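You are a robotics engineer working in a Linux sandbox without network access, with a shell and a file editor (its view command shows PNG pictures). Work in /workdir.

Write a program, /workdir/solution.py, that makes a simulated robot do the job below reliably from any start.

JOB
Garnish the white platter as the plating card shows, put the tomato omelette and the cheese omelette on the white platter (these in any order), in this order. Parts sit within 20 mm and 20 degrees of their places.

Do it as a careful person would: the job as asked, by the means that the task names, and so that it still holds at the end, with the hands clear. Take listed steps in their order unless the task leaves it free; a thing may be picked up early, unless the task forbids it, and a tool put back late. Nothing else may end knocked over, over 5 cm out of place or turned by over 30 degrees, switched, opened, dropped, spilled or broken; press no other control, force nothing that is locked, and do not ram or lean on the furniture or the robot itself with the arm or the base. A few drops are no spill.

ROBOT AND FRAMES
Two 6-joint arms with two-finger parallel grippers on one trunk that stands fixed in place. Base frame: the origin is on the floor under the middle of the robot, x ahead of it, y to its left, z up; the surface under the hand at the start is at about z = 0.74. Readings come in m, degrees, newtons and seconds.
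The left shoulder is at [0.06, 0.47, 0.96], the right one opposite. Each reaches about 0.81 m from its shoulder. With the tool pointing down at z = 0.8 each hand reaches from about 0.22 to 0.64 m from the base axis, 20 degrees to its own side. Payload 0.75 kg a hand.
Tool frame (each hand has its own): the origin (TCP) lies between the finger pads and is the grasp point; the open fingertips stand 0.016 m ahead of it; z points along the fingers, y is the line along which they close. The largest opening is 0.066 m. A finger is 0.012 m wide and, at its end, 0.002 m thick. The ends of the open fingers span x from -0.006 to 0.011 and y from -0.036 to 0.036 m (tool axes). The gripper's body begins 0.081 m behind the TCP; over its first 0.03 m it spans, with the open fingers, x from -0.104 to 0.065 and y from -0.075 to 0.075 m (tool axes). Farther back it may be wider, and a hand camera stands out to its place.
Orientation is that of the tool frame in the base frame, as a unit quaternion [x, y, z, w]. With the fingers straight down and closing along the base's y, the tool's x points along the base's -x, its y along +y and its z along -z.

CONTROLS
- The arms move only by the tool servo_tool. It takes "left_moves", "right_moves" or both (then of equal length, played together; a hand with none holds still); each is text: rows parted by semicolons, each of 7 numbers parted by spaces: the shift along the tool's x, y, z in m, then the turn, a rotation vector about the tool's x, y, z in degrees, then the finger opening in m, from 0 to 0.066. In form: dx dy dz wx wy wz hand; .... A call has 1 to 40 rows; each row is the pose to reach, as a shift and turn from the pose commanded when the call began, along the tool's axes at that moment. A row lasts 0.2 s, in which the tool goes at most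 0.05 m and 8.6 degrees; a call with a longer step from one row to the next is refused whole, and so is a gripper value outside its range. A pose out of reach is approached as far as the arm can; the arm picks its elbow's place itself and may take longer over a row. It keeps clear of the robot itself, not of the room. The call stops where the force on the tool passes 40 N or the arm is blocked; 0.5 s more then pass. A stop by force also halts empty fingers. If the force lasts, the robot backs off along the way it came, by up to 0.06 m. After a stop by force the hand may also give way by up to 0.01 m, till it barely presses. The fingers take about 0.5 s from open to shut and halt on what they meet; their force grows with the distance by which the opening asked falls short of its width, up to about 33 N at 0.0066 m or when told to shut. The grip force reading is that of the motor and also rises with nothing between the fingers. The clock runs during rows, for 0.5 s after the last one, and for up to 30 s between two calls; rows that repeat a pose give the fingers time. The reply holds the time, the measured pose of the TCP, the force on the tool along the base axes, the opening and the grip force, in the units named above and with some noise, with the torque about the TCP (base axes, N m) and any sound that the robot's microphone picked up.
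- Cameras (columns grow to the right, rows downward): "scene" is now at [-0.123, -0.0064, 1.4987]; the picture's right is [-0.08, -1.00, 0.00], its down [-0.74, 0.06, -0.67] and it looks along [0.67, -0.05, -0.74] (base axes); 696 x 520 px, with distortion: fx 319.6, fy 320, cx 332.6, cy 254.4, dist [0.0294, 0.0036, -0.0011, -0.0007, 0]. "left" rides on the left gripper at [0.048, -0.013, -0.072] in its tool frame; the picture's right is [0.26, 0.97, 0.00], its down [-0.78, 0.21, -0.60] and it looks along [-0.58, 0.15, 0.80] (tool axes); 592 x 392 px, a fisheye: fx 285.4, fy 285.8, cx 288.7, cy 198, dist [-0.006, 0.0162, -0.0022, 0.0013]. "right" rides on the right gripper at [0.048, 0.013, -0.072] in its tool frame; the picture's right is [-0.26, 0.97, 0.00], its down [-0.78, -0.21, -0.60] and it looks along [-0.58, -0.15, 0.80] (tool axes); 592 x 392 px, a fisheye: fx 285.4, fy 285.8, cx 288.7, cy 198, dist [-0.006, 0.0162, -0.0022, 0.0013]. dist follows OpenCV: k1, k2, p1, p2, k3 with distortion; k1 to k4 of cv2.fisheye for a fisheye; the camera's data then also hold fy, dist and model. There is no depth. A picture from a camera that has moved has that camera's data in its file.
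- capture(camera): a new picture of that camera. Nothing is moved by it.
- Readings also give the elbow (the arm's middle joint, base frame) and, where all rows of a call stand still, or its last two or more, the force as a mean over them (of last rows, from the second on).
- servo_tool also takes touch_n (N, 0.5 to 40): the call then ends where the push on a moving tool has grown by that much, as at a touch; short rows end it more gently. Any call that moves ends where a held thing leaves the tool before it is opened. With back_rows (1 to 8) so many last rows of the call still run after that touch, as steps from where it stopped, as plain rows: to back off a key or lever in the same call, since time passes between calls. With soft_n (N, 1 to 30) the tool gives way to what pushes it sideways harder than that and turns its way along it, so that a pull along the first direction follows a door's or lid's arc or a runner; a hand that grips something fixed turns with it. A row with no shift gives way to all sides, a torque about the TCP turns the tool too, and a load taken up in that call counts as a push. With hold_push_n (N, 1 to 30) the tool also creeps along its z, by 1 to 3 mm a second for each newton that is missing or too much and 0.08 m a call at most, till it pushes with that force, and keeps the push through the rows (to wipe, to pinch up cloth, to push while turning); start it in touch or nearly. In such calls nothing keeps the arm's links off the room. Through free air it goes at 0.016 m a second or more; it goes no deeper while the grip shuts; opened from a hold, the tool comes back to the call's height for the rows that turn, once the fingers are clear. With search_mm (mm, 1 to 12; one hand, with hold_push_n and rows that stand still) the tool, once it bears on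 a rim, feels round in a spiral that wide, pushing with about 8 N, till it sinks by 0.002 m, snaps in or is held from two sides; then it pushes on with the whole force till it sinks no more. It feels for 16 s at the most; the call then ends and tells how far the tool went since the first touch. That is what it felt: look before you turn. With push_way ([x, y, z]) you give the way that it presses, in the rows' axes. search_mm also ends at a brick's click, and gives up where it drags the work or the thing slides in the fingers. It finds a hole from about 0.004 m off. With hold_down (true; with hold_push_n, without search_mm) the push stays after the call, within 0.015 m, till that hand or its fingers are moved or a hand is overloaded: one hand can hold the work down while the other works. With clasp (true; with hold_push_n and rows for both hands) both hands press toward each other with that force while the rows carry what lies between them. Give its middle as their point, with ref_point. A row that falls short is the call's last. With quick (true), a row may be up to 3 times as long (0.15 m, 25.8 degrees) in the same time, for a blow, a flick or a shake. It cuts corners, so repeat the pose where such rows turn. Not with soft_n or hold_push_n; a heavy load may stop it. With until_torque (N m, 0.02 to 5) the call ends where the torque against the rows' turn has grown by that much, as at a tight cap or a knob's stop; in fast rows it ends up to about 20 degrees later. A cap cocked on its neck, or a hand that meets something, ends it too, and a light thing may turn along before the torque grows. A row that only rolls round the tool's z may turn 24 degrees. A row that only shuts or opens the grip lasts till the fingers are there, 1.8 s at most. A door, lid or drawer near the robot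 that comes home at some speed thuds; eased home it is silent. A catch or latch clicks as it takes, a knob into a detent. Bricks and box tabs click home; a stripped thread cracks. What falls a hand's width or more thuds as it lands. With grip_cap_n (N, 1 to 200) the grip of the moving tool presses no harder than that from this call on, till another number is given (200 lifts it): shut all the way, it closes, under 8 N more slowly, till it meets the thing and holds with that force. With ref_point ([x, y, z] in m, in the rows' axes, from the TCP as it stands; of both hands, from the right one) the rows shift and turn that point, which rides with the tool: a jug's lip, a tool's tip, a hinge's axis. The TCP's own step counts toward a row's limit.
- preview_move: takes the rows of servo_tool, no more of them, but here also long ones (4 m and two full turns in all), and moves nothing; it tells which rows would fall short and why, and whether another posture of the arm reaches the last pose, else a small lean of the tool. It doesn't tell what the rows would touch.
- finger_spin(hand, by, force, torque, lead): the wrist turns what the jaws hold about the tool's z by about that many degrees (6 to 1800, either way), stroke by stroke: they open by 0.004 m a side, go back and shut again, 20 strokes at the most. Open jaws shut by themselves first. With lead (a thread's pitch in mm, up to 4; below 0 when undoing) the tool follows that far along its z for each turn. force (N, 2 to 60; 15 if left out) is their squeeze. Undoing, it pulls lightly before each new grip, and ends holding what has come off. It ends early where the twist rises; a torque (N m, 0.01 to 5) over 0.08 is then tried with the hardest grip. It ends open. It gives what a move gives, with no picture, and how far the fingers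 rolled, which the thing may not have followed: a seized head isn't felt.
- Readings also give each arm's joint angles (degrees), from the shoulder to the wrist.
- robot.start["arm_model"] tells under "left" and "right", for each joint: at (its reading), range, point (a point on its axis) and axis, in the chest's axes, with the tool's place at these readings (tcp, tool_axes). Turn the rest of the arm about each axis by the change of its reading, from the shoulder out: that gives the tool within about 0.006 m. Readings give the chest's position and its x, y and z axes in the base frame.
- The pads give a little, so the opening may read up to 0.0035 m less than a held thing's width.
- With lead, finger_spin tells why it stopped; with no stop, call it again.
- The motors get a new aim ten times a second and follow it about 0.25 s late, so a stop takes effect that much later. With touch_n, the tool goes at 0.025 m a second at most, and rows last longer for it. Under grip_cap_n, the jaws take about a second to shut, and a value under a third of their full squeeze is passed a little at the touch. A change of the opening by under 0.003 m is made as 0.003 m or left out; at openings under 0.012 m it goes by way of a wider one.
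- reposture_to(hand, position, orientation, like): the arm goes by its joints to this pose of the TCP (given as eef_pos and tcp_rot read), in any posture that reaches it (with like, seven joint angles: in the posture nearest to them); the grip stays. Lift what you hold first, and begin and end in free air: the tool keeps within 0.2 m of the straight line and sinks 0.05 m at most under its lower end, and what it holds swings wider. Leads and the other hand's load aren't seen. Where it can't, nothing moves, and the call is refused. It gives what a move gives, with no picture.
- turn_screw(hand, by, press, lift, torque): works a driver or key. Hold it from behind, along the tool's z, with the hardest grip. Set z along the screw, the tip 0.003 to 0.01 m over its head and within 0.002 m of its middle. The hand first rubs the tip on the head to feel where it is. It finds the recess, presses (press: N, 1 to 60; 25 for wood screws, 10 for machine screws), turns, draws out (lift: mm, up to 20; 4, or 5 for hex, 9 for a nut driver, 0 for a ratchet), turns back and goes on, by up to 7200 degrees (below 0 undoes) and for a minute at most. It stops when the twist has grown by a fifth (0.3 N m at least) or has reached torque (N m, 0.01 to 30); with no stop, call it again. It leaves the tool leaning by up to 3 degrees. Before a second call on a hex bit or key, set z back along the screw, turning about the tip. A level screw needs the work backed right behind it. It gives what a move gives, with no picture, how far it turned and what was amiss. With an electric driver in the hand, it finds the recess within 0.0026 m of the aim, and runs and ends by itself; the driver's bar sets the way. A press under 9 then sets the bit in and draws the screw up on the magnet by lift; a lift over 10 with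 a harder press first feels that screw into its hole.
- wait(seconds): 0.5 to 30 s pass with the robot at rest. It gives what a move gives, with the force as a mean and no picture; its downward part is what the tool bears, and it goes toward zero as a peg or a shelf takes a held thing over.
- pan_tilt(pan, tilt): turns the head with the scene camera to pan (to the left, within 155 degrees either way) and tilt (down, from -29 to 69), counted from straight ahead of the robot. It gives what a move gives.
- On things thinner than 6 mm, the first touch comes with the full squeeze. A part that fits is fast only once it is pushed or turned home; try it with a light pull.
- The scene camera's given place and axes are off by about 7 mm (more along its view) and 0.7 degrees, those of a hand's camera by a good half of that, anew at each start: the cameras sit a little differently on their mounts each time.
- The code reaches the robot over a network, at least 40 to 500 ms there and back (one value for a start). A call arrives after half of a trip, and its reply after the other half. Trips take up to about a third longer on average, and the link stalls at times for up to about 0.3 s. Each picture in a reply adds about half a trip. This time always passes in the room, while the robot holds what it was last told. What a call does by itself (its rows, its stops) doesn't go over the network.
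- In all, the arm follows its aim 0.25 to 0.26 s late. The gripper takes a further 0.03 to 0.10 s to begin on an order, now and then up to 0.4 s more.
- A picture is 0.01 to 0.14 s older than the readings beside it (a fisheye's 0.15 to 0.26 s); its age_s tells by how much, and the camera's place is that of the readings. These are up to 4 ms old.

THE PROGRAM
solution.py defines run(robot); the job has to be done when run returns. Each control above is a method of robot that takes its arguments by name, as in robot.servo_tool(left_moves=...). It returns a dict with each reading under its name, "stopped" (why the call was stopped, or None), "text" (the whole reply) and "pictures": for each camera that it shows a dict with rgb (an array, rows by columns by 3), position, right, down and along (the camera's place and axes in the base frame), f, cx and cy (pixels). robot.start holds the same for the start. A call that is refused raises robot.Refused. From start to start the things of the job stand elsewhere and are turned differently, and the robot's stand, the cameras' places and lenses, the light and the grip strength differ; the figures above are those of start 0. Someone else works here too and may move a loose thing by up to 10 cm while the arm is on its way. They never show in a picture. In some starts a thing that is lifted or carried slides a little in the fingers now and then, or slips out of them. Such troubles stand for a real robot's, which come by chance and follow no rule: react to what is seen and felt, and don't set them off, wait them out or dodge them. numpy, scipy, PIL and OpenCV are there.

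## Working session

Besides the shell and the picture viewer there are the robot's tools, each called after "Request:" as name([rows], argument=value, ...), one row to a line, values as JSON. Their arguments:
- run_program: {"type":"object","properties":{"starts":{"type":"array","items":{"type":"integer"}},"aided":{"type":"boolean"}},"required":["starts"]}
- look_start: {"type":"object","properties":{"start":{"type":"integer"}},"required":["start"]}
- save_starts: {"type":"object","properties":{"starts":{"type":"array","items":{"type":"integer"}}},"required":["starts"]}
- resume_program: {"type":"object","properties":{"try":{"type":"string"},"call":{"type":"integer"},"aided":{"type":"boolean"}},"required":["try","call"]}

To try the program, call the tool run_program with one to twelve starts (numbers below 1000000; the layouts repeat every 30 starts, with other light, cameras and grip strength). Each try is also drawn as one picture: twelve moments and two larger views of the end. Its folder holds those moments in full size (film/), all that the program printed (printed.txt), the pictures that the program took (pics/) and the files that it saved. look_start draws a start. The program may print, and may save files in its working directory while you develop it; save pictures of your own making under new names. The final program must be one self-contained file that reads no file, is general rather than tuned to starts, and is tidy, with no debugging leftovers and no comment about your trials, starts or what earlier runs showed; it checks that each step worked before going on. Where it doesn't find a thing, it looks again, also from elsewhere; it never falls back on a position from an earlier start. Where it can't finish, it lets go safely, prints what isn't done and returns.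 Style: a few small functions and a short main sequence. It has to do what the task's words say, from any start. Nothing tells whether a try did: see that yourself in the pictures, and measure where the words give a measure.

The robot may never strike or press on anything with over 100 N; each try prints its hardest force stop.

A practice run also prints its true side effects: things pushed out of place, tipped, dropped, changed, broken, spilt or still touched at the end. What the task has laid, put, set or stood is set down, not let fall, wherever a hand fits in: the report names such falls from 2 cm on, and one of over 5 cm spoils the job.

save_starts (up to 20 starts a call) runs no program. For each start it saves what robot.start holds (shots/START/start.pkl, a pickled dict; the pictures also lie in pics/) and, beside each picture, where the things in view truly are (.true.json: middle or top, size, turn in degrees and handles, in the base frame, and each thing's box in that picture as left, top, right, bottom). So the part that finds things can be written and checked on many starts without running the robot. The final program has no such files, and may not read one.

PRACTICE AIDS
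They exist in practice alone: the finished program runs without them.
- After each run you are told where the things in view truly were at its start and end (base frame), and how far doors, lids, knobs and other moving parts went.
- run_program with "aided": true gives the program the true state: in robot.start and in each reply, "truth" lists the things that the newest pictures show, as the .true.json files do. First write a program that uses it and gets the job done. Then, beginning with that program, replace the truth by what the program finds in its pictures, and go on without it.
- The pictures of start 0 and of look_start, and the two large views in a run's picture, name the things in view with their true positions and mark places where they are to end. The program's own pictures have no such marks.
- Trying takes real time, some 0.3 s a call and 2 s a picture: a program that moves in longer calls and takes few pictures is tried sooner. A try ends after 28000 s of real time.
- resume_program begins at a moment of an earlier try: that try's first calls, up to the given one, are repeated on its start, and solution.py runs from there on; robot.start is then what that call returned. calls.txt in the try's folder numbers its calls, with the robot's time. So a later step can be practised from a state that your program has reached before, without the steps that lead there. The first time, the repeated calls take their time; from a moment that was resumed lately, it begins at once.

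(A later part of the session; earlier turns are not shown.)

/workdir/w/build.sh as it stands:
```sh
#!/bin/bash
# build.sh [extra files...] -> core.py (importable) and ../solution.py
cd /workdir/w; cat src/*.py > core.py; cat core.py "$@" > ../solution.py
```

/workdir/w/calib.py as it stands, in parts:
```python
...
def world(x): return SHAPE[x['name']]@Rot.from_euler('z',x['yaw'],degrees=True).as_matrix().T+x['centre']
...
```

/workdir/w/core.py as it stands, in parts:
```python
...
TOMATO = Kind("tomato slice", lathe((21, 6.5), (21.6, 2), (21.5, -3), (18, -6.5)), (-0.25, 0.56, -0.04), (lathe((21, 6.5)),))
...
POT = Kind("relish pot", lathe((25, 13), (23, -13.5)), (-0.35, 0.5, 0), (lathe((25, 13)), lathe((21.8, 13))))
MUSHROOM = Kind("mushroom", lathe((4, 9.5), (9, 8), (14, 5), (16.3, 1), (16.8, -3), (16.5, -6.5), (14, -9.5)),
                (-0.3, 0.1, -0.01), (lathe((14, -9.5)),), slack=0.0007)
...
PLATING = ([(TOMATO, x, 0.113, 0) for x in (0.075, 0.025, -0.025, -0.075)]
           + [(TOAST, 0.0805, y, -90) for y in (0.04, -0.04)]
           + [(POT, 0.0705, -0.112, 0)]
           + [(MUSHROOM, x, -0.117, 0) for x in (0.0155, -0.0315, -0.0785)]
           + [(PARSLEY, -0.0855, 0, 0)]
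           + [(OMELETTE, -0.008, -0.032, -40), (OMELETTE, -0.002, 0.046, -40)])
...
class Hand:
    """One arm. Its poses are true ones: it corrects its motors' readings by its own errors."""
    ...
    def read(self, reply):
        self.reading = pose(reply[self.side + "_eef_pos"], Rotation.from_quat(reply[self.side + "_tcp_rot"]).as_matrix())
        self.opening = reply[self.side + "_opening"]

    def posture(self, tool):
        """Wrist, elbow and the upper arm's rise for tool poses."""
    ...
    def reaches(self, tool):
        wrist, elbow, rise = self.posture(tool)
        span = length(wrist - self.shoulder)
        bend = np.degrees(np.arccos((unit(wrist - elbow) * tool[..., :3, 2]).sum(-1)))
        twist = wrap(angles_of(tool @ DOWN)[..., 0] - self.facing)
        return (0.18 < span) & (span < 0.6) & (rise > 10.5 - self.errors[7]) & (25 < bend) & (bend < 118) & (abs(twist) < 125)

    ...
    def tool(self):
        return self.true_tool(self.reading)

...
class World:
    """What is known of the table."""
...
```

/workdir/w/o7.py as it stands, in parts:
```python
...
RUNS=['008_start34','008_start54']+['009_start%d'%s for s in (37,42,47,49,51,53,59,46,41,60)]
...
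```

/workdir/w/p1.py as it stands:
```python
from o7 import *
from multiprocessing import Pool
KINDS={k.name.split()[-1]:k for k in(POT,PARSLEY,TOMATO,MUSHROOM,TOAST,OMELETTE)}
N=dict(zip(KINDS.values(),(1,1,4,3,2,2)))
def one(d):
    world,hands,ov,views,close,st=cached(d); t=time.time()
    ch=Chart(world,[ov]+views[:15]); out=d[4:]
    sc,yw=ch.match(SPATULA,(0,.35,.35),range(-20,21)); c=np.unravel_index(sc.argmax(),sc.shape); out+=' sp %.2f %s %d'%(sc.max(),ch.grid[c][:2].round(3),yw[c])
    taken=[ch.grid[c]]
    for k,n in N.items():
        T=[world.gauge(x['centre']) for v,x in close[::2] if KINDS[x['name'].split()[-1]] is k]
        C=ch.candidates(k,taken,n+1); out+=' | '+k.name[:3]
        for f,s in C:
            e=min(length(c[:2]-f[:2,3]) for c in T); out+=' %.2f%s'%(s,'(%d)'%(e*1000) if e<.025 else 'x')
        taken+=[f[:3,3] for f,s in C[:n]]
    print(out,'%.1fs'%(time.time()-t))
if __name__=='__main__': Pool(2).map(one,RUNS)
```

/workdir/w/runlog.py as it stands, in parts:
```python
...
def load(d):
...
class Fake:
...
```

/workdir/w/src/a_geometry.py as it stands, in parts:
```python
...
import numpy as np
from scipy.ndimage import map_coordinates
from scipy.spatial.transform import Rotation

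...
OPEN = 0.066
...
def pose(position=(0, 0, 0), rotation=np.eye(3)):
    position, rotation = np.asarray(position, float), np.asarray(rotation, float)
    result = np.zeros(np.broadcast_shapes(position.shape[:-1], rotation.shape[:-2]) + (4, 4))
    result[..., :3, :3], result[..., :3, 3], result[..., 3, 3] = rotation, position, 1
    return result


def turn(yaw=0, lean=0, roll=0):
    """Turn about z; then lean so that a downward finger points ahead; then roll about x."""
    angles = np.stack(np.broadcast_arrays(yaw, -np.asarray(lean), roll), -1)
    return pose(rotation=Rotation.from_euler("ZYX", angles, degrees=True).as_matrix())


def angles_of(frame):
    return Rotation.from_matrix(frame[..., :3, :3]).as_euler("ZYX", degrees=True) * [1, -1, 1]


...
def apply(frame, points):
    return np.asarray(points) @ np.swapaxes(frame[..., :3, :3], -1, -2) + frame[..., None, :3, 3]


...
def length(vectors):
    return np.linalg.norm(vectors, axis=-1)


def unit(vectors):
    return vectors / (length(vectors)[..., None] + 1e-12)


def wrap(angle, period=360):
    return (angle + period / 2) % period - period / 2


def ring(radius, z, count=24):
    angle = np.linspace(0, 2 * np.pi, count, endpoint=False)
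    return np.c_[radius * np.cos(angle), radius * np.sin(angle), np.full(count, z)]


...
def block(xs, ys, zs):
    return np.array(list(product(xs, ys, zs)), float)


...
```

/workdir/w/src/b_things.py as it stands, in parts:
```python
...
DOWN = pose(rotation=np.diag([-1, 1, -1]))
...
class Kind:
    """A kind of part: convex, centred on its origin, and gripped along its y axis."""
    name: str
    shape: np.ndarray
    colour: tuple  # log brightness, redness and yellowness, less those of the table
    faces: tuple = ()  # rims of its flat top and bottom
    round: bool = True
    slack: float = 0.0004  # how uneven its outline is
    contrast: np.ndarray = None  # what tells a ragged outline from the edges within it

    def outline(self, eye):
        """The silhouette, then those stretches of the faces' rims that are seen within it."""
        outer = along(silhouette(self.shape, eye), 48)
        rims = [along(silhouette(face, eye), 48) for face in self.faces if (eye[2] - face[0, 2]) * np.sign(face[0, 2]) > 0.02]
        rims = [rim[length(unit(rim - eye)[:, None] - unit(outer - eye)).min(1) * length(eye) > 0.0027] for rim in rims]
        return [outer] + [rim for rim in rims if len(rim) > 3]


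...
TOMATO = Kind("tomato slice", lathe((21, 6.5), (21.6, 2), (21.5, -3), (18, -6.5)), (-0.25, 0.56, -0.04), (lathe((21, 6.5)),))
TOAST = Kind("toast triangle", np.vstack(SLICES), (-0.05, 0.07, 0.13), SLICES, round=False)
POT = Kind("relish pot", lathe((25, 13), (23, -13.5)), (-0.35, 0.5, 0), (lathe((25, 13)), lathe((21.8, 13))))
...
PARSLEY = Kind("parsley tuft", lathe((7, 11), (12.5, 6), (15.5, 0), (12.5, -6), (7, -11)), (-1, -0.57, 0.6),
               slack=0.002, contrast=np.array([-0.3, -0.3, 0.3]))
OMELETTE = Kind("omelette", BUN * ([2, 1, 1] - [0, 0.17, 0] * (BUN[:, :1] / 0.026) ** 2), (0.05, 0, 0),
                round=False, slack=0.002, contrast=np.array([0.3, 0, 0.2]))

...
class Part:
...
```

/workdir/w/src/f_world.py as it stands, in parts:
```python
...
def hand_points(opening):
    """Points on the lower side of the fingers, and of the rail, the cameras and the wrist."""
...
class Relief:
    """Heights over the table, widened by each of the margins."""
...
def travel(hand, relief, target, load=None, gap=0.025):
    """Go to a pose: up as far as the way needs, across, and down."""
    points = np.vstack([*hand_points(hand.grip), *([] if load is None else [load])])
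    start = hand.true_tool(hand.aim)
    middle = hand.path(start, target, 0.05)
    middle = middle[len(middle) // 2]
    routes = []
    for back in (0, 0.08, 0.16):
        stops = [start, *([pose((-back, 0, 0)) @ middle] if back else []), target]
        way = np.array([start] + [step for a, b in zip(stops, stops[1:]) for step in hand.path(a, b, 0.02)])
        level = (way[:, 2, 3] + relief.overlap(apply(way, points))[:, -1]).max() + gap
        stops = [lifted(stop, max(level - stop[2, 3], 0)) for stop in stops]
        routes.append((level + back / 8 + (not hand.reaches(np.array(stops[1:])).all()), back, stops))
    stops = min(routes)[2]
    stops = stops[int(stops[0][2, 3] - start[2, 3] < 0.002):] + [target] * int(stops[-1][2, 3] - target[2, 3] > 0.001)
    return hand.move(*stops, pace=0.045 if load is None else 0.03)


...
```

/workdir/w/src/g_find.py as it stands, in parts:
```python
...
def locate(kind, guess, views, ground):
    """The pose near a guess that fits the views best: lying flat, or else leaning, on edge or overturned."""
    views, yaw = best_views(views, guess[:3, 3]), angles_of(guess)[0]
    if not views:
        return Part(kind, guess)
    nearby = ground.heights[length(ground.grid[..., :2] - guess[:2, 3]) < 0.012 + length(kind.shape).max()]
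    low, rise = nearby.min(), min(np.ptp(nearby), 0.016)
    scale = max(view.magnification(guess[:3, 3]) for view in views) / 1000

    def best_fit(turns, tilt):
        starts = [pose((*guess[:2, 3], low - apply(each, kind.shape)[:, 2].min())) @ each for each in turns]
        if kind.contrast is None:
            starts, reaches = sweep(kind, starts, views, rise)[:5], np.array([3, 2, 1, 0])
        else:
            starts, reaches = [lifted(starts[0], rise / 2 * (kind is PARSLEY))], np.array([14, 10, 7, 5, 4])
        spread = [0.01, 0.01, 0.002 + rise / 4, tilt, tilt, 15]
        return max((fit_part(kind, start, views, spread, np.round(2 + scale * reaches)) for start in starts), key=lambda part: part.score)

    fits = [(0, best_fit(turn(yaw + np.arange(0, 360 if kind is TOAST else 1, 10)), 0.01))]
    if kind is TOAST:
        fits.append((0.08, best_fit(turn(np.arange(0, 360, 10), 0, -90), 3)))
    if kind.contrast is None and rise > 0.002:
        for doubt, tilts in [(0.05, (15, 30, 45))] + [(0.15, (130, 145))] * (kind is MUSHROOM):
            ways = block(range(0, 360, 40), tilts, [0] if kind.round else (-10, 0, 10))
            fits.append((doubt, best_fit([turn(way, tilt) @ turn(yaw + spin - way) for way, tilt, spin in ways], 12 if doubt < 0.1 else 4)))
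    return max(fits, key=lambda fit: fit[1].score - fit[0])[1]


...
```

```bash
cd /workdir/w && cat o1.py o6.py o7.py p4.py p6.py p7.py runlog.py; ls /workdir /workdir/w; ls /tmp/*.pkl
```

```text
import sys,time
from core import *
from runlog import *
from montage import mont
def replay(d,n=12):
    st,log,notes=load(d); rb=Fake(st); hands=Hand(rb,'right'),Hand(rb,'left'); H=dict(zip(('right','left'),hands))
    views=[];ov=None;idx={}
    for i,(name,kw,r) in enumerate(log):
        if name=='capture':
            c=kw['camera']
            if c=='scene': ov=View(r['pictures'][c])
            else: idx[i]=len(views); views.append(View(r['pictures'][c],H[c]))
        elif 'right_eef_pos' in r:
            for h in hands: h.read(r)
    return st,log,notes,hands,ov,views,idx
def draw(v,places):
    im=v.lens['rgb'][...,::-1].copy()
    for _,fr,out,_ in landmark_sights(v,v.frame,places):
        for p in v.pixels(apply(fr,np.vstack(out(np.linalg.inv(fr)[:3,3])))):
            if abs(p).max()<2000: cv2.circle(im,tuple(np.round(p*16).astype(int)),16,(255,0,255),-1,cv2.LINE_AA,4)
    c,_=cv2.findContours((v.clear>0).astype(np.uint8),cv2.RETR_LIST,cv2.CHAIN_APPROX_SIMPLE); cv2.drawContours(im,c,-1,(255,255,0),1)
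    return im

def session(d,n=15):
    st,log,notes,hands,ov,views,idx=replay(d)
    world=World(); world.places=find_landmarks(ov); world.scene_errors=np.zeros(6)
    for h in hands: h.fingers=View(dict([v for v in views if v.hand is h][0].lens,rgb=np.max([v.lens['rgb'] for v in views[:n] if v.hand is h],0)))
    calibrate(world,hands,ov,views[:n],(40,30,20,14,10,6,4,3))
    for v in views: v.follow_hand()
    return world,hands,ov,views,[(views[idx[i]],x) for i,x in notes],st
def resid(v,places):
    out=[]
    for _,fr,o,c in landmark_sights(v,v.frame,places):
        p=v.pixels(apply(fr,o(np.linalg.inv(fr)[:3,3])[0])); n=outward(p); e,t=find_edges(v,p,n,6,c); r=((e-p)*n).sum(1)[t>.5]
        out.append('%4.1f/%4.1f(%3d)'%(np.median(r),np.median(abs(r)),len(r)) if len(r)>8 else ' '*14)
    return ' '.join(out)
if __name__=='__main__':
    world,hands,ov,views,close,st=session(sys.argv[1])
    print(world.places.round(4))
    for v in [ov]+views[:15]: print(resid(v,world.places))
    cv2.imwrite('m0.png',mont([draw(v,world.places) for v in views[:6]+[close[-1][0],close[-2][0],close[-3][0]]],3))
from o1 import *
import pickle,os
from truth import truth
def cached(d):
    f='/tmp/S_%s.pkl'%d
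    st,log,notes,hands,ov,views,idx=replay(d); world=World()
    if not os.path.exists(f):
        w,h,*_=session(d); pickle.dump((w.places,w.scene_errors,h[0].errors,h[1].errors),open(f,'wb'))
    world.places,world.scene_errors,hands[0].errors,hands[1].errors=pickle.load(open(f,'rb'))
    ov.frame=ov.given@nudge(world.scene_errors)
    for v in views: v.follow_hand()
    T=[x for x in st['truth'] if x['name']=='white platter' and 'centre' in x][0]
    tb=[x for x in truth(int(d.split('start')[1])%30) if x['k']=='B']; tb=tb[0] if tb else dict(centre=[[x for x in st['truth'] if 'cheese' in x['name']][0]['centre'][0],-.375],yaw=-90)
    world.gauge=lambda c:apply(world.board@np.linalg.inv(on_table(*tb['centre'][:2],wrap(tb['yaw']+90,180))),[c])[0]
    if d.endswith('41'): world.gauge=lambda c:np.array(c)+[*(world.platter[:2,3]-T['centre'][:2]),0]-[.001,0,0]+np.cross([0,0,np.radians(.8)],np.array(c)-T['centre'])
    return world,hands,ov,views,[(views[idx[i]],x) for i,x in notes],st
def crop(v,c,half=80,zoom=1.3,im=None):
    p=v.project(np.array([c]))[0]; M=np.array([[zoom,0,zoom*(half-p[0])],[0,zoom,zoom*(half-p[1])]])
    return cv2.warpAffine(v.lens['rgb'][...,::-1].copy(),M,(int(2*half*zoom),)*2,flags=cv2.INTER_CUBIC),M
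if __name__=='__main__':
    ims=[]
    for d in sys.argv[1:]:
        world,hands,ov,views,close,st=cached(d)
        for v,x in close:
            if 'omel' in x['name'] or ('tomato' in x['name'] and not x['tilt']): continue
            im,_=crop(v,world.gauge(x['centre'])); cv2.putText(im,str(x['tilt']),(2,14),0,.5,(255,255,255)); ims.append(im)
    cv2.imwrite('m0.png',mont(ims,8))
from o6 import *
RUNS=['008_start34','008_start54']+['009_start%d'%s for s in (37,42,47,49,51,53,59,46,41,60)]
def mosaic(world,views):
    grid=table_grid(CELL,TABLE)
    ground=cv2.GaussianBlur(paint(np.zeros(grid.shape[:2],np.float32),apply(world.board,BOARD),CELL,.012),(0,0),3)
    grid[...,2]+=ground+.011
    total,weights=0,1e-9; ref=None
    for v in views:
        col,clear=v.look_up(v.project(grid)); rays=v.frame[:3,3]-grid
        w=cv2.blur(cv2.erode(clear.astype(np.float32),np.ones((7,7))),(7,7))*(unit(rays)[...,2].clip(0)**8/length(rays)**3)
        if ref is None: ref=col
        else:
            m=(w>.3*w.max())&(grid[...,0]>.26)&(grid[...,1]>-.6); col=col-np.median((col-ref)[m],0)
        total=total+col*w[...,None]; weights=weights+w
    return (total/weights[...,None]).astype(np.float32),grid
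def torgb(c):
    g=c[...,0]-(c[...,1]-c[...,2])/3; return np.clip(np.exp(np.dstack([g-c[...,2],g,g+c[...,1]]))-10,0,255).astype(np.uint8)
if __name__=='__main__':
    ims=[]
    for d in RUNS:
        world,hands,ov,views,close,st=cached(d)
        m,grid=mosaic(world,[ov]+views[:15]); ims.append(torgb(m)[30:370,30:400][::-1,::-1])
        print(d,world.places[:2].round(3).tolist(),world.places[3].round(3))
    cv2.imwrite('m0.png',cv2.resize(mont(ims,4),None,fx=1.2,fy=1.2))
from p2 import *
def show(v,k,f,half=70,zoom=1.9,gam=.7):
    im,M=crop(v,f[:3,3],half,zoom); im=(255*(im/255.)**gam).astype(np.uint8); S=np.linalg.inv(v.frame)@f
    for p in v.pixels(apply(S,np.vstack(k.outline(np.linalg.inv(S)[:3,3])))): cv2.circle(im,tuple(((M@[*p,1])*16).astype(int)),10,(255,255,0),-1,cv2.LINE_AA,4)
    return im
if __name__=='__main__':
  R=pickle.load(open('/tmp/p2.pkl','rb')); ims=[]
  for d,sel in (('008_start54',lambda x:x.get('tilt')==133 or 'pot' in x['name']or 'cheese' in x['name']),('009_start59',lambda x:x.get('tilt') in(142,32,1)),('009_start46',lambda x:'pot' in x['name']),('009_start53',lambda x:'toast' in x['name'])):
    world,hands,ov,views,close,st=cached(d); seen=set()
    for r in R:
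        if r[0]==d and r[2] and sel(r[4]) and r[7] not in seen:
            seen.add(r[7]); k=KINDS[r[1].split()[-1]]; vs=[close[r[7]][0],close[r[7]+1][0]]; f=max(r[6][:2],key=lambda a:a[1])[0]
            p=fit_part(k,f,vs,[.004]*3+[5,5,5],(10,6,4,3)); print(r[1],r[4].get('tilt'),round(p.score,2),((p.centre-r[5])*1000).round(),tilt(p.frame).round())
            ims+=[show(v,k,p.frame,*((70,1.9) if k is not OMELETTE else (133,1))) for v in vs]
  cv2.imwrite('m0.png',mont(ims,6))
from p4 import *
def one(d):
    world,hands,ov,views,close,st=cached(d); t=time.time(); find_parts(world,[ov]+views[:15]); t=time.time()-t; ps=world.parts; world.parts=[]; ground=Relief(world); world.parts=ps
    out='%s %d parts %.0fs'%(d[9:],len(world.parts),t); rec=[]
    for p in world.parts:
        e,i=min((length(world.gauge(x['centre'])-p.centre),i) for i,(v,x) in enumerate(close) if KINDS[x['name'].split()[-1]] is p.kind); x=close[i][1]
        q=locate(p.kind,p.frame,[close[i][0],close[i+1][0]]+best_views(views[:15],p.centre,2),ground); e2=length(world.gauge(x['centre'])-q.centre); tt=x.get('tilt',0)
        rec.append((p.kind.name,p.score,q.score,e,e2))
        if max(e,e2)>(.004 if p.kind.contrast is None else .008) or p.kind.contrast is None and max(abs(tilt(p.frame)-tt),abs(tilt(q.frame)-tt))>8: out+='\n    %s tilt %d: %.2f %dmm %d | %.2f %dmm %d'%(p.kind.name,tt,p.score,e*1000,tilt(p.frame),q.score,e2*1000,tilt(q.frame))
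        if q.score>.5: p.frame=q.frame
    pickle.dump((world.spatula,[(p.kind.name,p.frame) for p in world.parts]),open('/tmp/P_%s.pkl'%d,'wb'))
    print(out,flush=True); return rec
if __name__=='__main__':
    R=sum(Pool(2).map(one,RUNS),[])
    for k in N: print(k.name,np.percentile([r[1:3] for r in R if r[0]==k.name],[0,10,50,100],axis=0).T.round(2).tolist())
from p4 import *
import core
def G(d):
    world,hands,ov,views,close,st=cached(d); world.spatula=pickle.load(open('/tmp/P_%s.pkl'%d,'rb'))[0]; return world,ov,views,close,Relief(world)
if __name__=='__main__':
  ims=[]
  for d,sel in (('009_start41',lambda x:'pot' in x['name']),('009_start49',lambda x:x.get('tilt')==31 or 'pot' in x['name']),('008_start34',lambda x:x.get('tilt')==90),('009_start37',lambda x:'mush' in x['name'] and x['centre'][1]>-.2),('009_start42',lambda x:x.get('tilt')==47)):
    world,ov,views,close,ground=G(d)
    for i in range(0,len(close),2):
        x=close[i][1]
        if sel(x):
            k=KINDS[x['name'].split()[-1]]; g=pose(world.gauge(x['centre'])); vs=best_views(views[:15],g[:3,3]); p=locate(k,g,vs,ground); cv=[close[i][0],close[i+1][0]]; q=locate(k,g,cv,ground)
            print(d,k.name,x['tilt'],[(round(r.score,2),round(tilt(r.frame)),((r.centre-g[:3,3])*1000).round(1).tolist()) for r in(p,q)],round(settle(k,q.frame,ground)[2,3]-q.centre[2],4))
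            ims+=[show(v,k,p.frame,40,3.325) for v in vs]+[show(v,k,q.frame) for v in cv]
  cv2.imwrite('m0.png',mont(ims,6))
import pickle,glob,cv2,os
def load(d):
    if not os.path.isdir(d): d='/workdir/runs/'+d
    st,log,notes=pickle.load(open(d+'/log.pkl','rb'))
    fs=[f for f in sorted(glob.glob(d+'/pics/*.png'),key=lambda f:int(os.path.basename(f).split('_')[0])) if not os.path.basename(f).startswith('000')]
    k=0
    for name,kw,r in log:
        for c,p in r['pictures'].items():
            assert c in fs[k],(c,fs[k]); p['rgb']=cv2.imread(fs[k])[...,::-1].copy(); k+=1
    return st,log,notes
class Fake:
    def __init__(s,st): s.start=st
/workdir:
pics
runs
shots
solution.py
start0
w

/workdir/w:
build.sh
c1.py
c2.py
c24.png
c3.py
c4.png
c4.py
calib.py
cam.py
card_pin.png
card_rect.png
core.py
dev_tail.py
e1.py
e2.py
e3.py
e4.py
e5.py
kin.py
lib0.py
m0.png
m1.png
montage.py
mounts.pkl
o1.py
o2.py
o3.py
o4.py
o5.py
o6.py
o7.py
o8.py
o9.py
p1.py
p2.py
p3.py
p4.py
p5.py
p6.py
p7.py
runlog.py
src
truth.py
/tmp/P_008_start34.pkl
/tmp/P_008_start54.pkl
/tmp/P_009_start37.pkl
/tmp/P_009_start41.pkl
/tmp/P_009_start42.pkl
/tmp/P_009_start46.pkl
/tmp/P_009_start47.pkl
/tmp/P_009_start49.pkl
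/tmp/P_009_start51.pkl
/tmp/P_009_start53.pkl
/tmp/P_009_start59.pkl
/tmp/P_009_start60.pkl
/tmp/S_008_start34.pkl
/tmp/S_008_start54.pkl
/tmp/S_009_start37.pkl
/tmp/S_009_start41.pkl
/tmp/S_009_start42.pkl
/tmp/S_009_start46.pkl
/tmp/S_009_start47.pkl
/tmp/S_009_start49.pkl
/tmp/S_009_start51.pkl
/tmp/S_009_start53.pkl
/tmp/S_009_start59.pkl
/tmp/S_009_start60.pkl
/tmp/p2.pkl
```

View /workdir/start0/pics/000_scene.png

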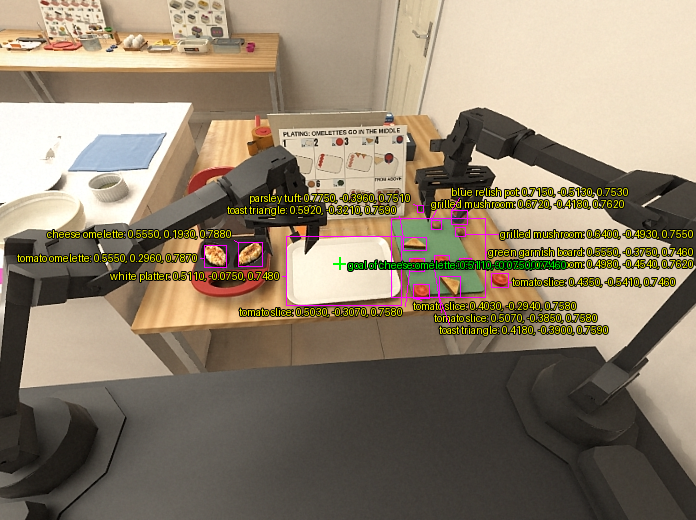

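View /workdir/w/card_rect.png

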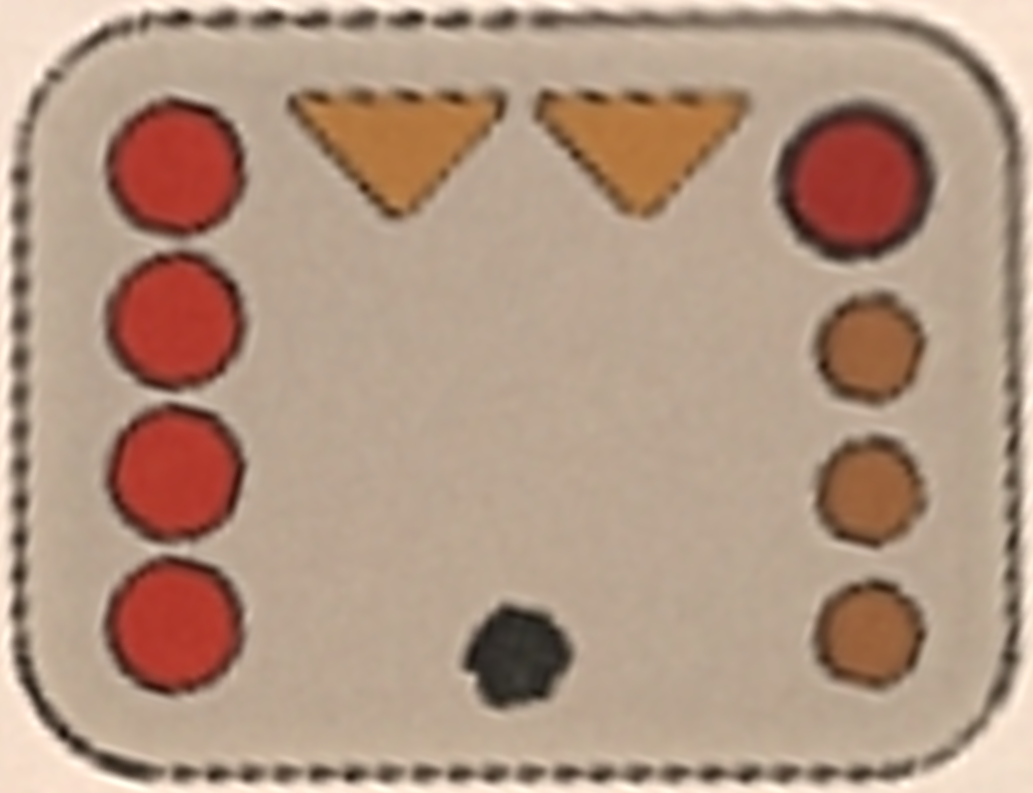

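```bash
cd /workdir/w && cat p2.py truth.py | head -60; ls ../runs; python3 - <<'E'
import pickle
st,log,notes=pickle.load(open('/workdir/runs/009_start60/log.pkl','rb'))
for x in st['truth']: print(x)
E
```

```text
from p1 import *
def tilt(f): return np.degrees(np.arccos(np.clip(f[2,2],-1,1)))
def one(d):
    world,hands,ov,views,close,st=cached(d); t=time.time(); out=[]
    ch=Chart(world,[ov]+views[:15]); ground=Relief(world,bare=True)
    for k,n in N.items():
        C=ch.candidates(k,[],n+(6 if k in(OMELETTE,MUSHROOM,TOAST) else 1)); nf=0
        for f,s in C:
            e,i=min((length(world.gauge(x['centre'])[:2]-f[:2,3]),i) for i,(v,x) in enumerate(close) if KINDS[x['name'].split()[-1]] is k); x=close[i][1]
            if e>.025:
                nf+=1
                if nf>1: continue
            r=locate(k,f,views[:15],ground); r=r if isinstance(r,tuple) else (r,r,[r])
            out.append((d,k.name,e<.025,s,x,world.gauge(x['centre']),[(p.frame,p.score) for p in (r[0],r[1],*r[2])],i))
    return out
if __name__=='__main__':
    R=sum(Pool(2).map(one,RUNS),[]); pickle.dump(R,open('/tmp/p2.pkl','wb'))
import json, pickle, numpy as np
SH={'white platter':'PL','tomato slice':'t','grilled mushroom':'m','toast triangle':'T','blue relish pot':'P','parsley tuft':'g','tomato omelette':'Ot','cheese omelette':'Oc','green garnish board':'B','omelette iron lid':'L'}
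def truth(s):
    names={}
    for c in ['scene','left','right']:
        for x in json.load(open(f'/workdir/shots/{s}/pics/000_{c}.true.json'))['things']:
            if 'centre' in x: names[(x['name'],tuple(x['centre']))]=x
    return [dict(x,k=SH[x['name']]) for _,x in sorted(names.items())]
def start(s): return pickle.load(open(f'/workdir/shots/{s}/start.pkl','rb'))
002_start1
004_start2
005_start24
005_start4
006_start4
007_start104
007_start121
008_start34
008_start54
009_start37
009_start41
009_start42
009_start46
009_start47
009_start49
009_start51
009_start53
009_start59
009_start60
{'name': 'white platter', 'centre': [0.511, -0.075, 0.748], 'size': [0.331, 0.251, 0.017], 'yaw': -88.0, 'tilt': 0, 'foot_top_z': [0.74, 0.757]}
{'name': 'tomato slice', 'centre': [0.403, -0.294, 0.758], 'size': [0.044, 0.043, 0.013], 'yaw': 80.0, 'tilt': 0, 'foot_top_z': [0.752, 0.765]}
{'name': 'tomato slice', 'centre': [0.435, -0.541, 0.746], 'size': [0.044, 0.043, 0.013], 'yaw': 120.0, 'tilt': 0, 'foot_top_z': [0.74, 0.753]}
{'name': 'tomato slice', 'centre': [0.507, -0.385, 0.758], 'size': [0.044, 0.043, 0.013], 'yaw': 140.0, 'tilt': 0, 'foot_top_z': [0.752, 0.765]}
{'name': 'tomato slice', 'centre': [0.503, -0.307, 0.758], 'size': [0.044, 0.043, 0.013], 'yaw': -70.0, 'tilt': 0, 'foot_top_z': [0.752, 0.765]}
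{'name': 'grilled mushroom', 'centre': [0.498, -0.454, 0.762], 'size': [0.034, 0.032, 0.019], 'yaw': 28.0, 'tilt': 0, 'foot_top_z': [0.752, 0.771]}
{'name': 'grilled mushroom', 'centre': [0.672, -0.418, 0.762], 'size': [0.034, 0.032, 0.019], 'yaw': 164.0, 'tilt': 0, 'foot_top_z': [0.752, 0.771]}
{'name': 'grilled mushroom', 'centre': [0.64, -0.493, 0.755], 'size': [0.034, 0.032, 0.019], 'yaw': -148.0, 'tilt': 31, 'foot_top_z': [0.735, 0.775]}
{'name': 'toast triangle', 'centre': [0.592, -0.321, 0.759], 'size': [0.07, 0.039, 0.014], 'yaw': -100.0, 'tilt': 0, 'foot_top_z': [0.752, 0.766]}
{'name': 'toast triangle', 'centre': [0.418, -0.39, 0.759], 'size': [0.07, 0.039, 0.014], 'yaw': -161.0, 'tilt': 0, 'foot_top_z': [0.752, 0.766]}
{'name': 'blue relish pot', 'centre': [0.715, -0.513, 0.753], 'size': [0.05, 0.05, 0.027], 'yaw': 85.0, 'tilt': 0, 'foot_top_z': [0.74, 0.767]}
{'name': 'parsley tuft', 'centre': [0.775, -0.396, 0.751], 'size': [0.035, 0.033, 0.022], 'yaw': -32.0, 'tilt': 0, 'foot_top_z': [0.74, 0.762]}
{'name': 'tomato omelette', 'centre': [0.555, 0.296, 0.787], 'corners': [[0.515, 0.285, 0.787], [0.52, 0.264, 0.787], [0.599, 0.323, 0.786], [0.586, 0.329, 0.791]], 'top_z': 0.801}
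{'name': 'white platter', 'top': [0.511, -0.075, 0.746], 'size': [0.292, 0.212], 'yaw': -88.0}
{'name': 'cheese omelette', 'centre': [0.555, 0.193, 0.788], 'corners': [[0.516, 0.213, 0.786], [0.592, 0.16, 0.784], [0.591, 0.182, 0.784], [0.519, 0.226, 0.783]], 'top_z': 0.801}
{'name': 'omelette iron lid', 'centre': [0.659, 0.245, 0.876], 'handles': [[0.679, 0.245, 0.993]], 'moves': 'turns', 'axis': [0.0, 1.0, 0.0], 'pivot': [0.626, 0.245, 0.794], 'now': 104.0, 'shut_open': [0.0, 104.0]}
```

```bash
cd /workdir/w && python3 - <<'E'
import re
p='src/g_find.py'; s=open(p).read()
s=s.replace("""    nearby = ground.heights[length(ground.grid[..., :2] - guess[:2, 3]) < 0.012 + length(kind.shape).max()]
    low, rise = nearby.min(), min(np.ptp(nearby), 0.016)
""","""    radius = 0.015 if kind is OMELETTE else 0.012 + length(kind.shape).max()
    nearby = ground.heights[length(ground.grid[..., :2] - guess[:2, 3]) < radius]
    low, rise = nearby.min(), min(np.ptp(nearby), 0.016) * (kind is not OMELETTE)
""")
s=s.replace("rise / 2 * (kind is PARSLEY))]","rise / 2)]")
open(p,'w').write(s)
p='src/a_geometry.py'; s=open(p).read()
s=s.replace("from scipy.ndimage import map_coordinates\n","")
open(p,'w').write(s)
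p='src/f_world.py'; s=open(p).read()
s=s.replace("*hand_points(hand.grip)","*hand_points(max(hand.grip, hand.opening))")
open(p,'w').write(s)
E
cat > src/h_plan.py <<'E'

# ---------------------------------------------------------------- planning a transfer

PAD = np.array([0.0035, 0, 0.016])  # the middle between the fingertips, in the tool's frame
GAPS = ((0.010, 0), (0.006, 0.4), (0.0035, 1.2))  # room between an open finger and the part, and its cost


@dataclass
class Transfer:
    """How one hand takes a part to a goal: tool poses and finger openings at both ends."""
    cost: float
    hand: Hand = None
    goal: np.ndarray = None
    pick: np.ndarray = None
    place: np.ndarray = None
    width: float = 0
    pick_opening: float = 0
    place_opening: float = 0


def grasps(kind, standing=False):
    """Tool poses in a part's frame, with the part's width between the fingers and a cost for each."""
    skews = (0, -15, 15, -30, 30) if kind is TOAST and not standing else [0]
    side, skew, lean, depth = np.array(list(product([0] if kind.round else (0, 180), skews, range(-128, 129, 8), (2, 4, 6.5, 9, 13)))).T
    across = kind.shape @ (turn(0, 0, 90) if standing else np.eye(4))[:3, :3]
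    waist = across[abs(across[:, 1]) > abs(across[:, 1]).max() - 1e-4, 2].mean() * (not standing)
    width = np.ptp(across[:, 1]) / np.cos(np.radians(skew))
    middle = pose(np.c_[-width / 2 * np.sin(np.radians(skew)), 0 * skew, waist + 0 * skew]) @ turn(0, 0, 90 * standing)
    tools = middle @ turn(side + skew, lean) @ DOWN @ pose(np.outer(depth / 1000, [0, 0, 1]) - PAD)
    return tools, width, abs(skew) / 10 + np.interp(depth, (2, 4, 9), (1.6, 0.5, 0))


def retreat(tool, distance):
    """A tool pose drawn back as straight up as the flat sides of its fingers allow."""
    across = tool[..., :3, 1]
    return pose(distance * unit([0, 0, 1] - across * across[..., 2:])) @ tool


def tool_costs(hand, relief, tools, widths, gaps):
    """The cost of having the tool at each pose around a part, and the best opening there."""
    cost, opening = np.full(tools.shape[:-2], np.inf), np.zeros(tools.shape[:-2])
    usable = tools[..., 2, 2] < -0.55
    for distance in (0, 0.035):
        usable[usable] = hand.reaches(retreat(tools[usable], distance)) if usable.any() else []
    if not usable.any():
        return cost, opening
    tools, widths = tools[usable], np.broadcast_to(widths, usable.shape)[usable]
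    fingers, body = hand_points(0)
    sides = np.repeat([[0, 0.5, 0], [0, -0.5, 0]], len(fingers) // 2, 0)

    def crowding(openings):
        overlap = relief.overlap(apply(tools, fingers + sides * openings[:, None, None]))
        return np.where(overlap[:, 0] < -0.0005, np.clip(overlap / 0.003 + 0.7, 0, 1) @ [3, 2, 0.8, 0.3], np.inf)

    openings = np.array([np.minimum(widths + 2 * gap, OPEN) for gap, _ in gaps])
    shut = crowding(widths)
    costs = np.array([np.maximum(shut, crowding(each)) + extra for each, (_, extra) in zip(openings, gaps)])
    clearance = -relief.overlap(apply(tools, body))[:, -1]
    yaw, lean, roll = angles_of(tools @ DOWN).T
    span = length(hand.posture(tools)[0] - hand.shoulder)
    strain = (wrap(yaw - hand.facing) / 110) ** 2 + ((lean - 8) / 45) ** 2 + (roll / 25) ** 2 + np.interp(span, (0.57, 0.6), (0, 1))
    cost[usable] = costs.min(0) + strain + np.where(clearance > 0.002, np.interp(clearance, (0, 0.015), (2, 0)), np.inf)
    opening[usable] = openings[costs.argmin(0), np.arange(len(tools))]
    return cost, opening


def resting(kind, frames, relief):
    """The frames, raised or lowered until the part rests on what is below it."""
    return pose(relief.overlap(apply(frames, kind.shape))[..., :1] * [0, 0, 1]) @ frames


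def free_spot(kind, goal, relief):
    """The goal, shifted a little where something else is in the way; None if there is no room."""
    shifts = np.vstack([[0, 0, 0], ring(0.004, 0, 8), ring(0.008, 0, 8), ring(0.012, 0, 8)])
    overlap = relief.overlap(apply(pose(shifts) @ goal, kind.shape))
    cost = np.clip(overlap / 0.003, 0, 1) @ [4, 2, 0.3, 0] + length(shifts) / 0.006 + 100 * (overlap[:, 0] > 0.002)
    return pose(shifts[cost.argmin()]) @ goal if cost.min() < 100 else None


def plan_transfer(hand, relief, part, goal, tilts=(0, 8, 16)):
    """The best way for a hand to take a part to a goal, where it may be let go tilted by one of these angles."""
    kind, tilts = part.kind, np.union1d(tilts, np.negative(tilts))
    standing = kind is TOAST and abs(part.frame[2, 2]) < 0.4
    tools, widths, cost = grasps(kind, standing)
    spins = range(0, 360, 15) if kind.round else [0]
    ways = block(spins, [0], [0] if standing else (-16, -8, 0, 8, 16))
    picks = (part.frame @ turn(*ways.T))[:, None] @ tools
    pick_cost, pick_opening = tool_costs(hand, relief, picks, widths, GAPS)
    pick_cost += (ways[:, 2:] / 11) ** 2 + cost
    held = np.flatnonzero(np.isfinite(pick_cost.min(0)))
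    goal = free_spot(kind, goal, relief)
    if goal is None or not len(held):
        return Transfer(np.inf)
    ways = block(spins if kind.round else np.arange(-2, 3) * kind.leeway / 3, [0] if standing else tilts, tilts if standing else (-8, 0, 8))
    places = resting(kind, goal @ turn(*ways.T), relief)[:, None] @ tools[held]
    place_cost, place_opening = tool_costs(hand, relief, places, widths[held], ((0.005, 0), (0.003, 0.5)))
    place_cost += ((abs(ways) / [np.inf if kind.round else kind.leeway / 2, 10, 8]) ** 1.5).sum(1)[:, None]
    total = pick_cost.min(0)[held] + place_cost.min(0)
    best = total.argmin()
    pick, place = (pick_cost[:, held[best]].argmin(), held[best]), (place_cost[:, best].argmin(), best)
    goal = goal @ turn(ways[place[0], 0])
    return Transfer(total[best], hand, goal, picks[pick], places[place], widths[held[best]], pick_opening[pick], place_opening[place])


def on_platter(world, kind, x, y, yaw):
    return world.platter @ pose((x, y, 0.006 - kind.shape[:, 2].min())) @ turn(yaw)


def plan(hands, world, part, goal):
    """The next transfer toward a goal: straight there, or else to a stop in the platter's middle for a new grip."""
    def best(start, end, **options):
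        return min((plan_transfer(hand, relief, start, end, **options) for hand in hands), key=lambda transfer: transfer.cost)

    relief, kind = Relief(world, without=part), part.kind
    options = [best(part, goal)]
    if options[0].cost > 7:
        for y, yaw in product((-0.03, 0.04), [0] if kind.round else range(0, 360, 60)):
            first = best(part, on_platter(world, kind, -0.01, y, yaw), tilts=(0, 16) if part.frame[2, 2] > 0.5 else (0, 16, 32, 44, 54))
            if np.isfinite(first.cost):
                first.cost = first.cost / 1.2 + best(Part(kind, first.goal), goal).cost / 1.2 + 2
                options.append(first)
    return min(options, key=lambda transfer: transfer.cost)
E
python3 - <<'E'
p='/workdir/w/src/b_things.py'; s=open(p).read()
s=s.replace("""    round: bool = True
""","""    round: bool = True
    leeway: float = 180  # how far it may be turned from the card's picture
""")
s=s.replace("SLICES, round=False)","SLICES, round=False, leeway=15)")
s=s.replace("round=False, slack=0.002, contrast=np.array([0.3, 0, 0.2])","round=False, leeway=45, slack=0.002, contrast=np.array([0.3, 0, 0.2])")
open(p,'w').write(s)
E
./build.sh e5.py dev_tail.py; (time python3 p6.py) 2>&1 | tail -60
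```

```text
37 13 parts 13s
34 13 parts 15s
42 13 parts 13s
    mushroom tilt 47: 0.83 1mm 38 | 0.90 1mm 42
54 13 parts 13s
    mushroom tilt 133: 0.79 5mm 32 | 0.86 4mm 46
47 13 parts 13s
51 13 parts 15s
49 13 parts 12s
53 13 parts 14s
59 12 parts 15s
    mushroom tilt 0: 0.83 2mm 20 | 0.85 2mm 16
    mushroom tilt 142: 0.84 6mm 30 | 0.82 4mm 0
41 13 parts 15s
    mushroom tilt 0: 0.79 3mm 27 | 0.80 4mm 23
46 13 parts 16s
    relish pot tilt 26: 0.50 3mm 40 | 0.85 0mm 27
60 13 parts 14s
relish pot [[0.5, 0.76, 0.87, 1.05], [0.51, 0.86, 1.05, 1.26]]
parsley tuft [[0.73, 0.76, 0.91, 0.95], [0.74, 0.76, 0.91, 0.95]]
tomato slice [[0.76, 0.86, 0.96, 1.03], [0.68, 0.82, 0.88, 1.04]]
mushroom [[0.74, 0.78, 0.86, 0.96], [0.76, 0.79, 0.86, 0.95]]
toast triangle [[0.67, 0.79, 0.89, 0.98], [0.45, 0.78, 0.91, 1.0]]
omelette [[0.61, 0.64, 0.71, 0.8], [0.8, 0.83, 0.9, 0.95]]

real	2m8.304s
user	3m55.291s
sys	0m8.187s
```

```bash
cd /workdir/w && cat > q1.py <<'E'
from o7 import *
from multiprocessing import Pool
K={k.name:k for k in (TOMATO,TOAST,POT,MUSHROOM,PARSLEY,OMELETTE)}
def setup(d):
    st,log,notes=pickle.load(open('/workdir/runs/'+d+'/log.pkl','rb')); rb=Fake(st); hands=Hand(rb,'right'),Hand(rb,'left'); world=World()
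    world.places,_,hands[0].errors,hands[1].errors=pickle.load(open('/tmp/S_%s.pkl'%d,'rb'))
    world.spatula,ps=pickle.load(open('/tmp/P_%s.pkl'%d,'rb')); world.parts=[Part(K[n],f) for n,f in ps]
    return hands,world
def desc(t):
    if not np.isfinite(t.cost): return 'NONE'
    return '%s c%.1f pick %s %s o%d | place %s o%d'%(t.hand.side[0],t.cost,(t.pick[:3,3]*1000).round().astype(int),angles_of(t.pick@DOWN).round().astype(int),t.pick_opening*1000,angles_of(t.place@DOWN).round().astype(int),t.place_opening*1000)
def one(d):
    hands,world=setup(d); done=[]; out=d; t0=time.time()
    for step in PLATING:
        goal=on_platter(world,*step); c=[p for p in world.parts if p.kind is step[0] and p not in done]
        if not c: out+='\n  missing'; continue
        p=min(c,key=lambda p:length(p.centre-goal[:3,3])); done.append(p)
        for k in range(3):
            t=plan(hands,world,p,goal); ok=np.isfinite(t.cost) and length(t.goal[:3,3]-goal[:3,3])<.015
            if not ok or t.cost>float(sys.argv[1]) or k: out+='\n  %-8s tilt %2d %s%s'%(p.kind.name[:8],np.degrees(np.arccos(p.frame[2,2])),desc(t),'' if ok else ' RELAY')
            if not np.isfinite(t.cost): break
            p.frame=t.goal
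            if ok: break
    print(out,'\n  %.0fs'%(time.time()-t0),flush=True)
if __name__=='__main__': Pool(2).map(one,[r for r in RUNS if len(sys.argv)<3 or r[-2:] in sys.argv[2:]])
E
python3 q1.py 0 37 60
```

```text
009_start37
  tomato s tilt  0 r c1.2 pick [ 405 -298  773] [-21  24   0] o63 | place [46 24  0] o53
  tomato s tilt  0 r c1.0 pick [ 561 -298  772] [27 16  0] o63 | place [31 16  0] o53
  tomato s tilt  0 r c0.8 pick [ 379 -373  773] [70 16  0] o63 | place [31 16  0] o53
  tomato s tilt 20 r c1.5 pick [ 505 -484  768] [30 17 11] o63 | place [31  8  0] o53
  toast tr tilt  0 r c2.9 pick [ 479 -325  772] [-83   8   0] o58 | place [91 16  0] o48
  toast tr tilt 15 r c3.3 pick [ 631 -499  761] [-15   5   2] o58 | place [-89   8   0] o48
  relish p tilt  0 r c0.0 pick [ 652 -415  772] [20  8  0] o66 | place [31  8  0] o60
  mushroom tilt  0 r c2.6 pick [ 562 -163  760] [45  8  0] o45 | place [-14   8   0] o43
  mushroom tilt  0 r c0.9 pick [ 536 -408  771] [29  0  0] o53 | place [31  0  0] o43
  mushroom tilt  0 r c0.9 pick [ 398 -528  759] [25  0  0] o53 | place [16  0  0] o43
  parsley  tilt  0 r c1.1 pick [ 677 -349  761] [29 32  0] o51 | place [16 32  0] o41
  omelette tilt  0 l c5.3 pick [455 195 803] [-35  16   0] o59 | place [-119   16    0] o62 RELAY
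  omelette tilt  0 r c0.4 pick [388 -25 768] [61  8  0] o66 | place [-39   8   0] o62
  omelette tilt  0 l c3.6 pick [453 299 803] [36 16  0] o59 | place [-39  16   0] o62 
  7s
009_start60
  tomato s tilt  0 r c5.3 pick [ 497 -310  774] [60 32  0] o63 | place [62 48  0] o53
  tomato s tilt  0 r c2.7 pick [ 393 -293  772] [-2 40  0] o63 | place [32 40  0] o53
  tomato s tilt  0 r c1.2 pick [ 501 -386  773] [46 24  0] o63 | place [32 24  0] o53
  tomato s tilt  0 r c1.0 pick [ 431 -539  761] [48 16  0] o63 | place [47 16  0] o53
  toast tr tilt  0 r c7.6 pick [ 589 -314  770] [ 80 -16   0] o58 | place [-91 -32   9] o48
  toast tr tilt  0 r c4.8 pick [ 420 -388  771] [ 18 -16   0] o58 | place [-86 -16   8] o48
  relish p tilt  0 r c0.3 pick [ 711 -513  776] [ 0 24  0] o66 | place [32 24  0] o60
  mushroom tilt  0 r c0.9 pick [ 497 -452  771] [31  0  0] o53 | place [32  0  0] o43
  mushroom tilt  0 r c1.5 pick [ 668 -417  773] [31 16  0] o53 | place [32  8  0] o43
  mushroom tilt 35 r c3.4 pick [ 637 -496  767] [-46  -5  13] o53 | place [ 2 24  0] o43
  parsley  tilt  0 r c1.8 pick [ 767 -396  760] [ 2 40  0] o51 | place [17 40  0] o41
  omelette tilt  0 l c6.9 pick [552 195 803] [-35  24   0] o59 | place [-58  24   0] o62 RELAY
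  omelette tilt  0 r c2.4 pick [494 -35 771] [124  16  -8] o66 | place [-38  16   0] o62
  omelette tilt  0 l c5.6 pick [552 299 802] [38 16 -8] o59 | place [-38  24   0] o62 
  8s
```

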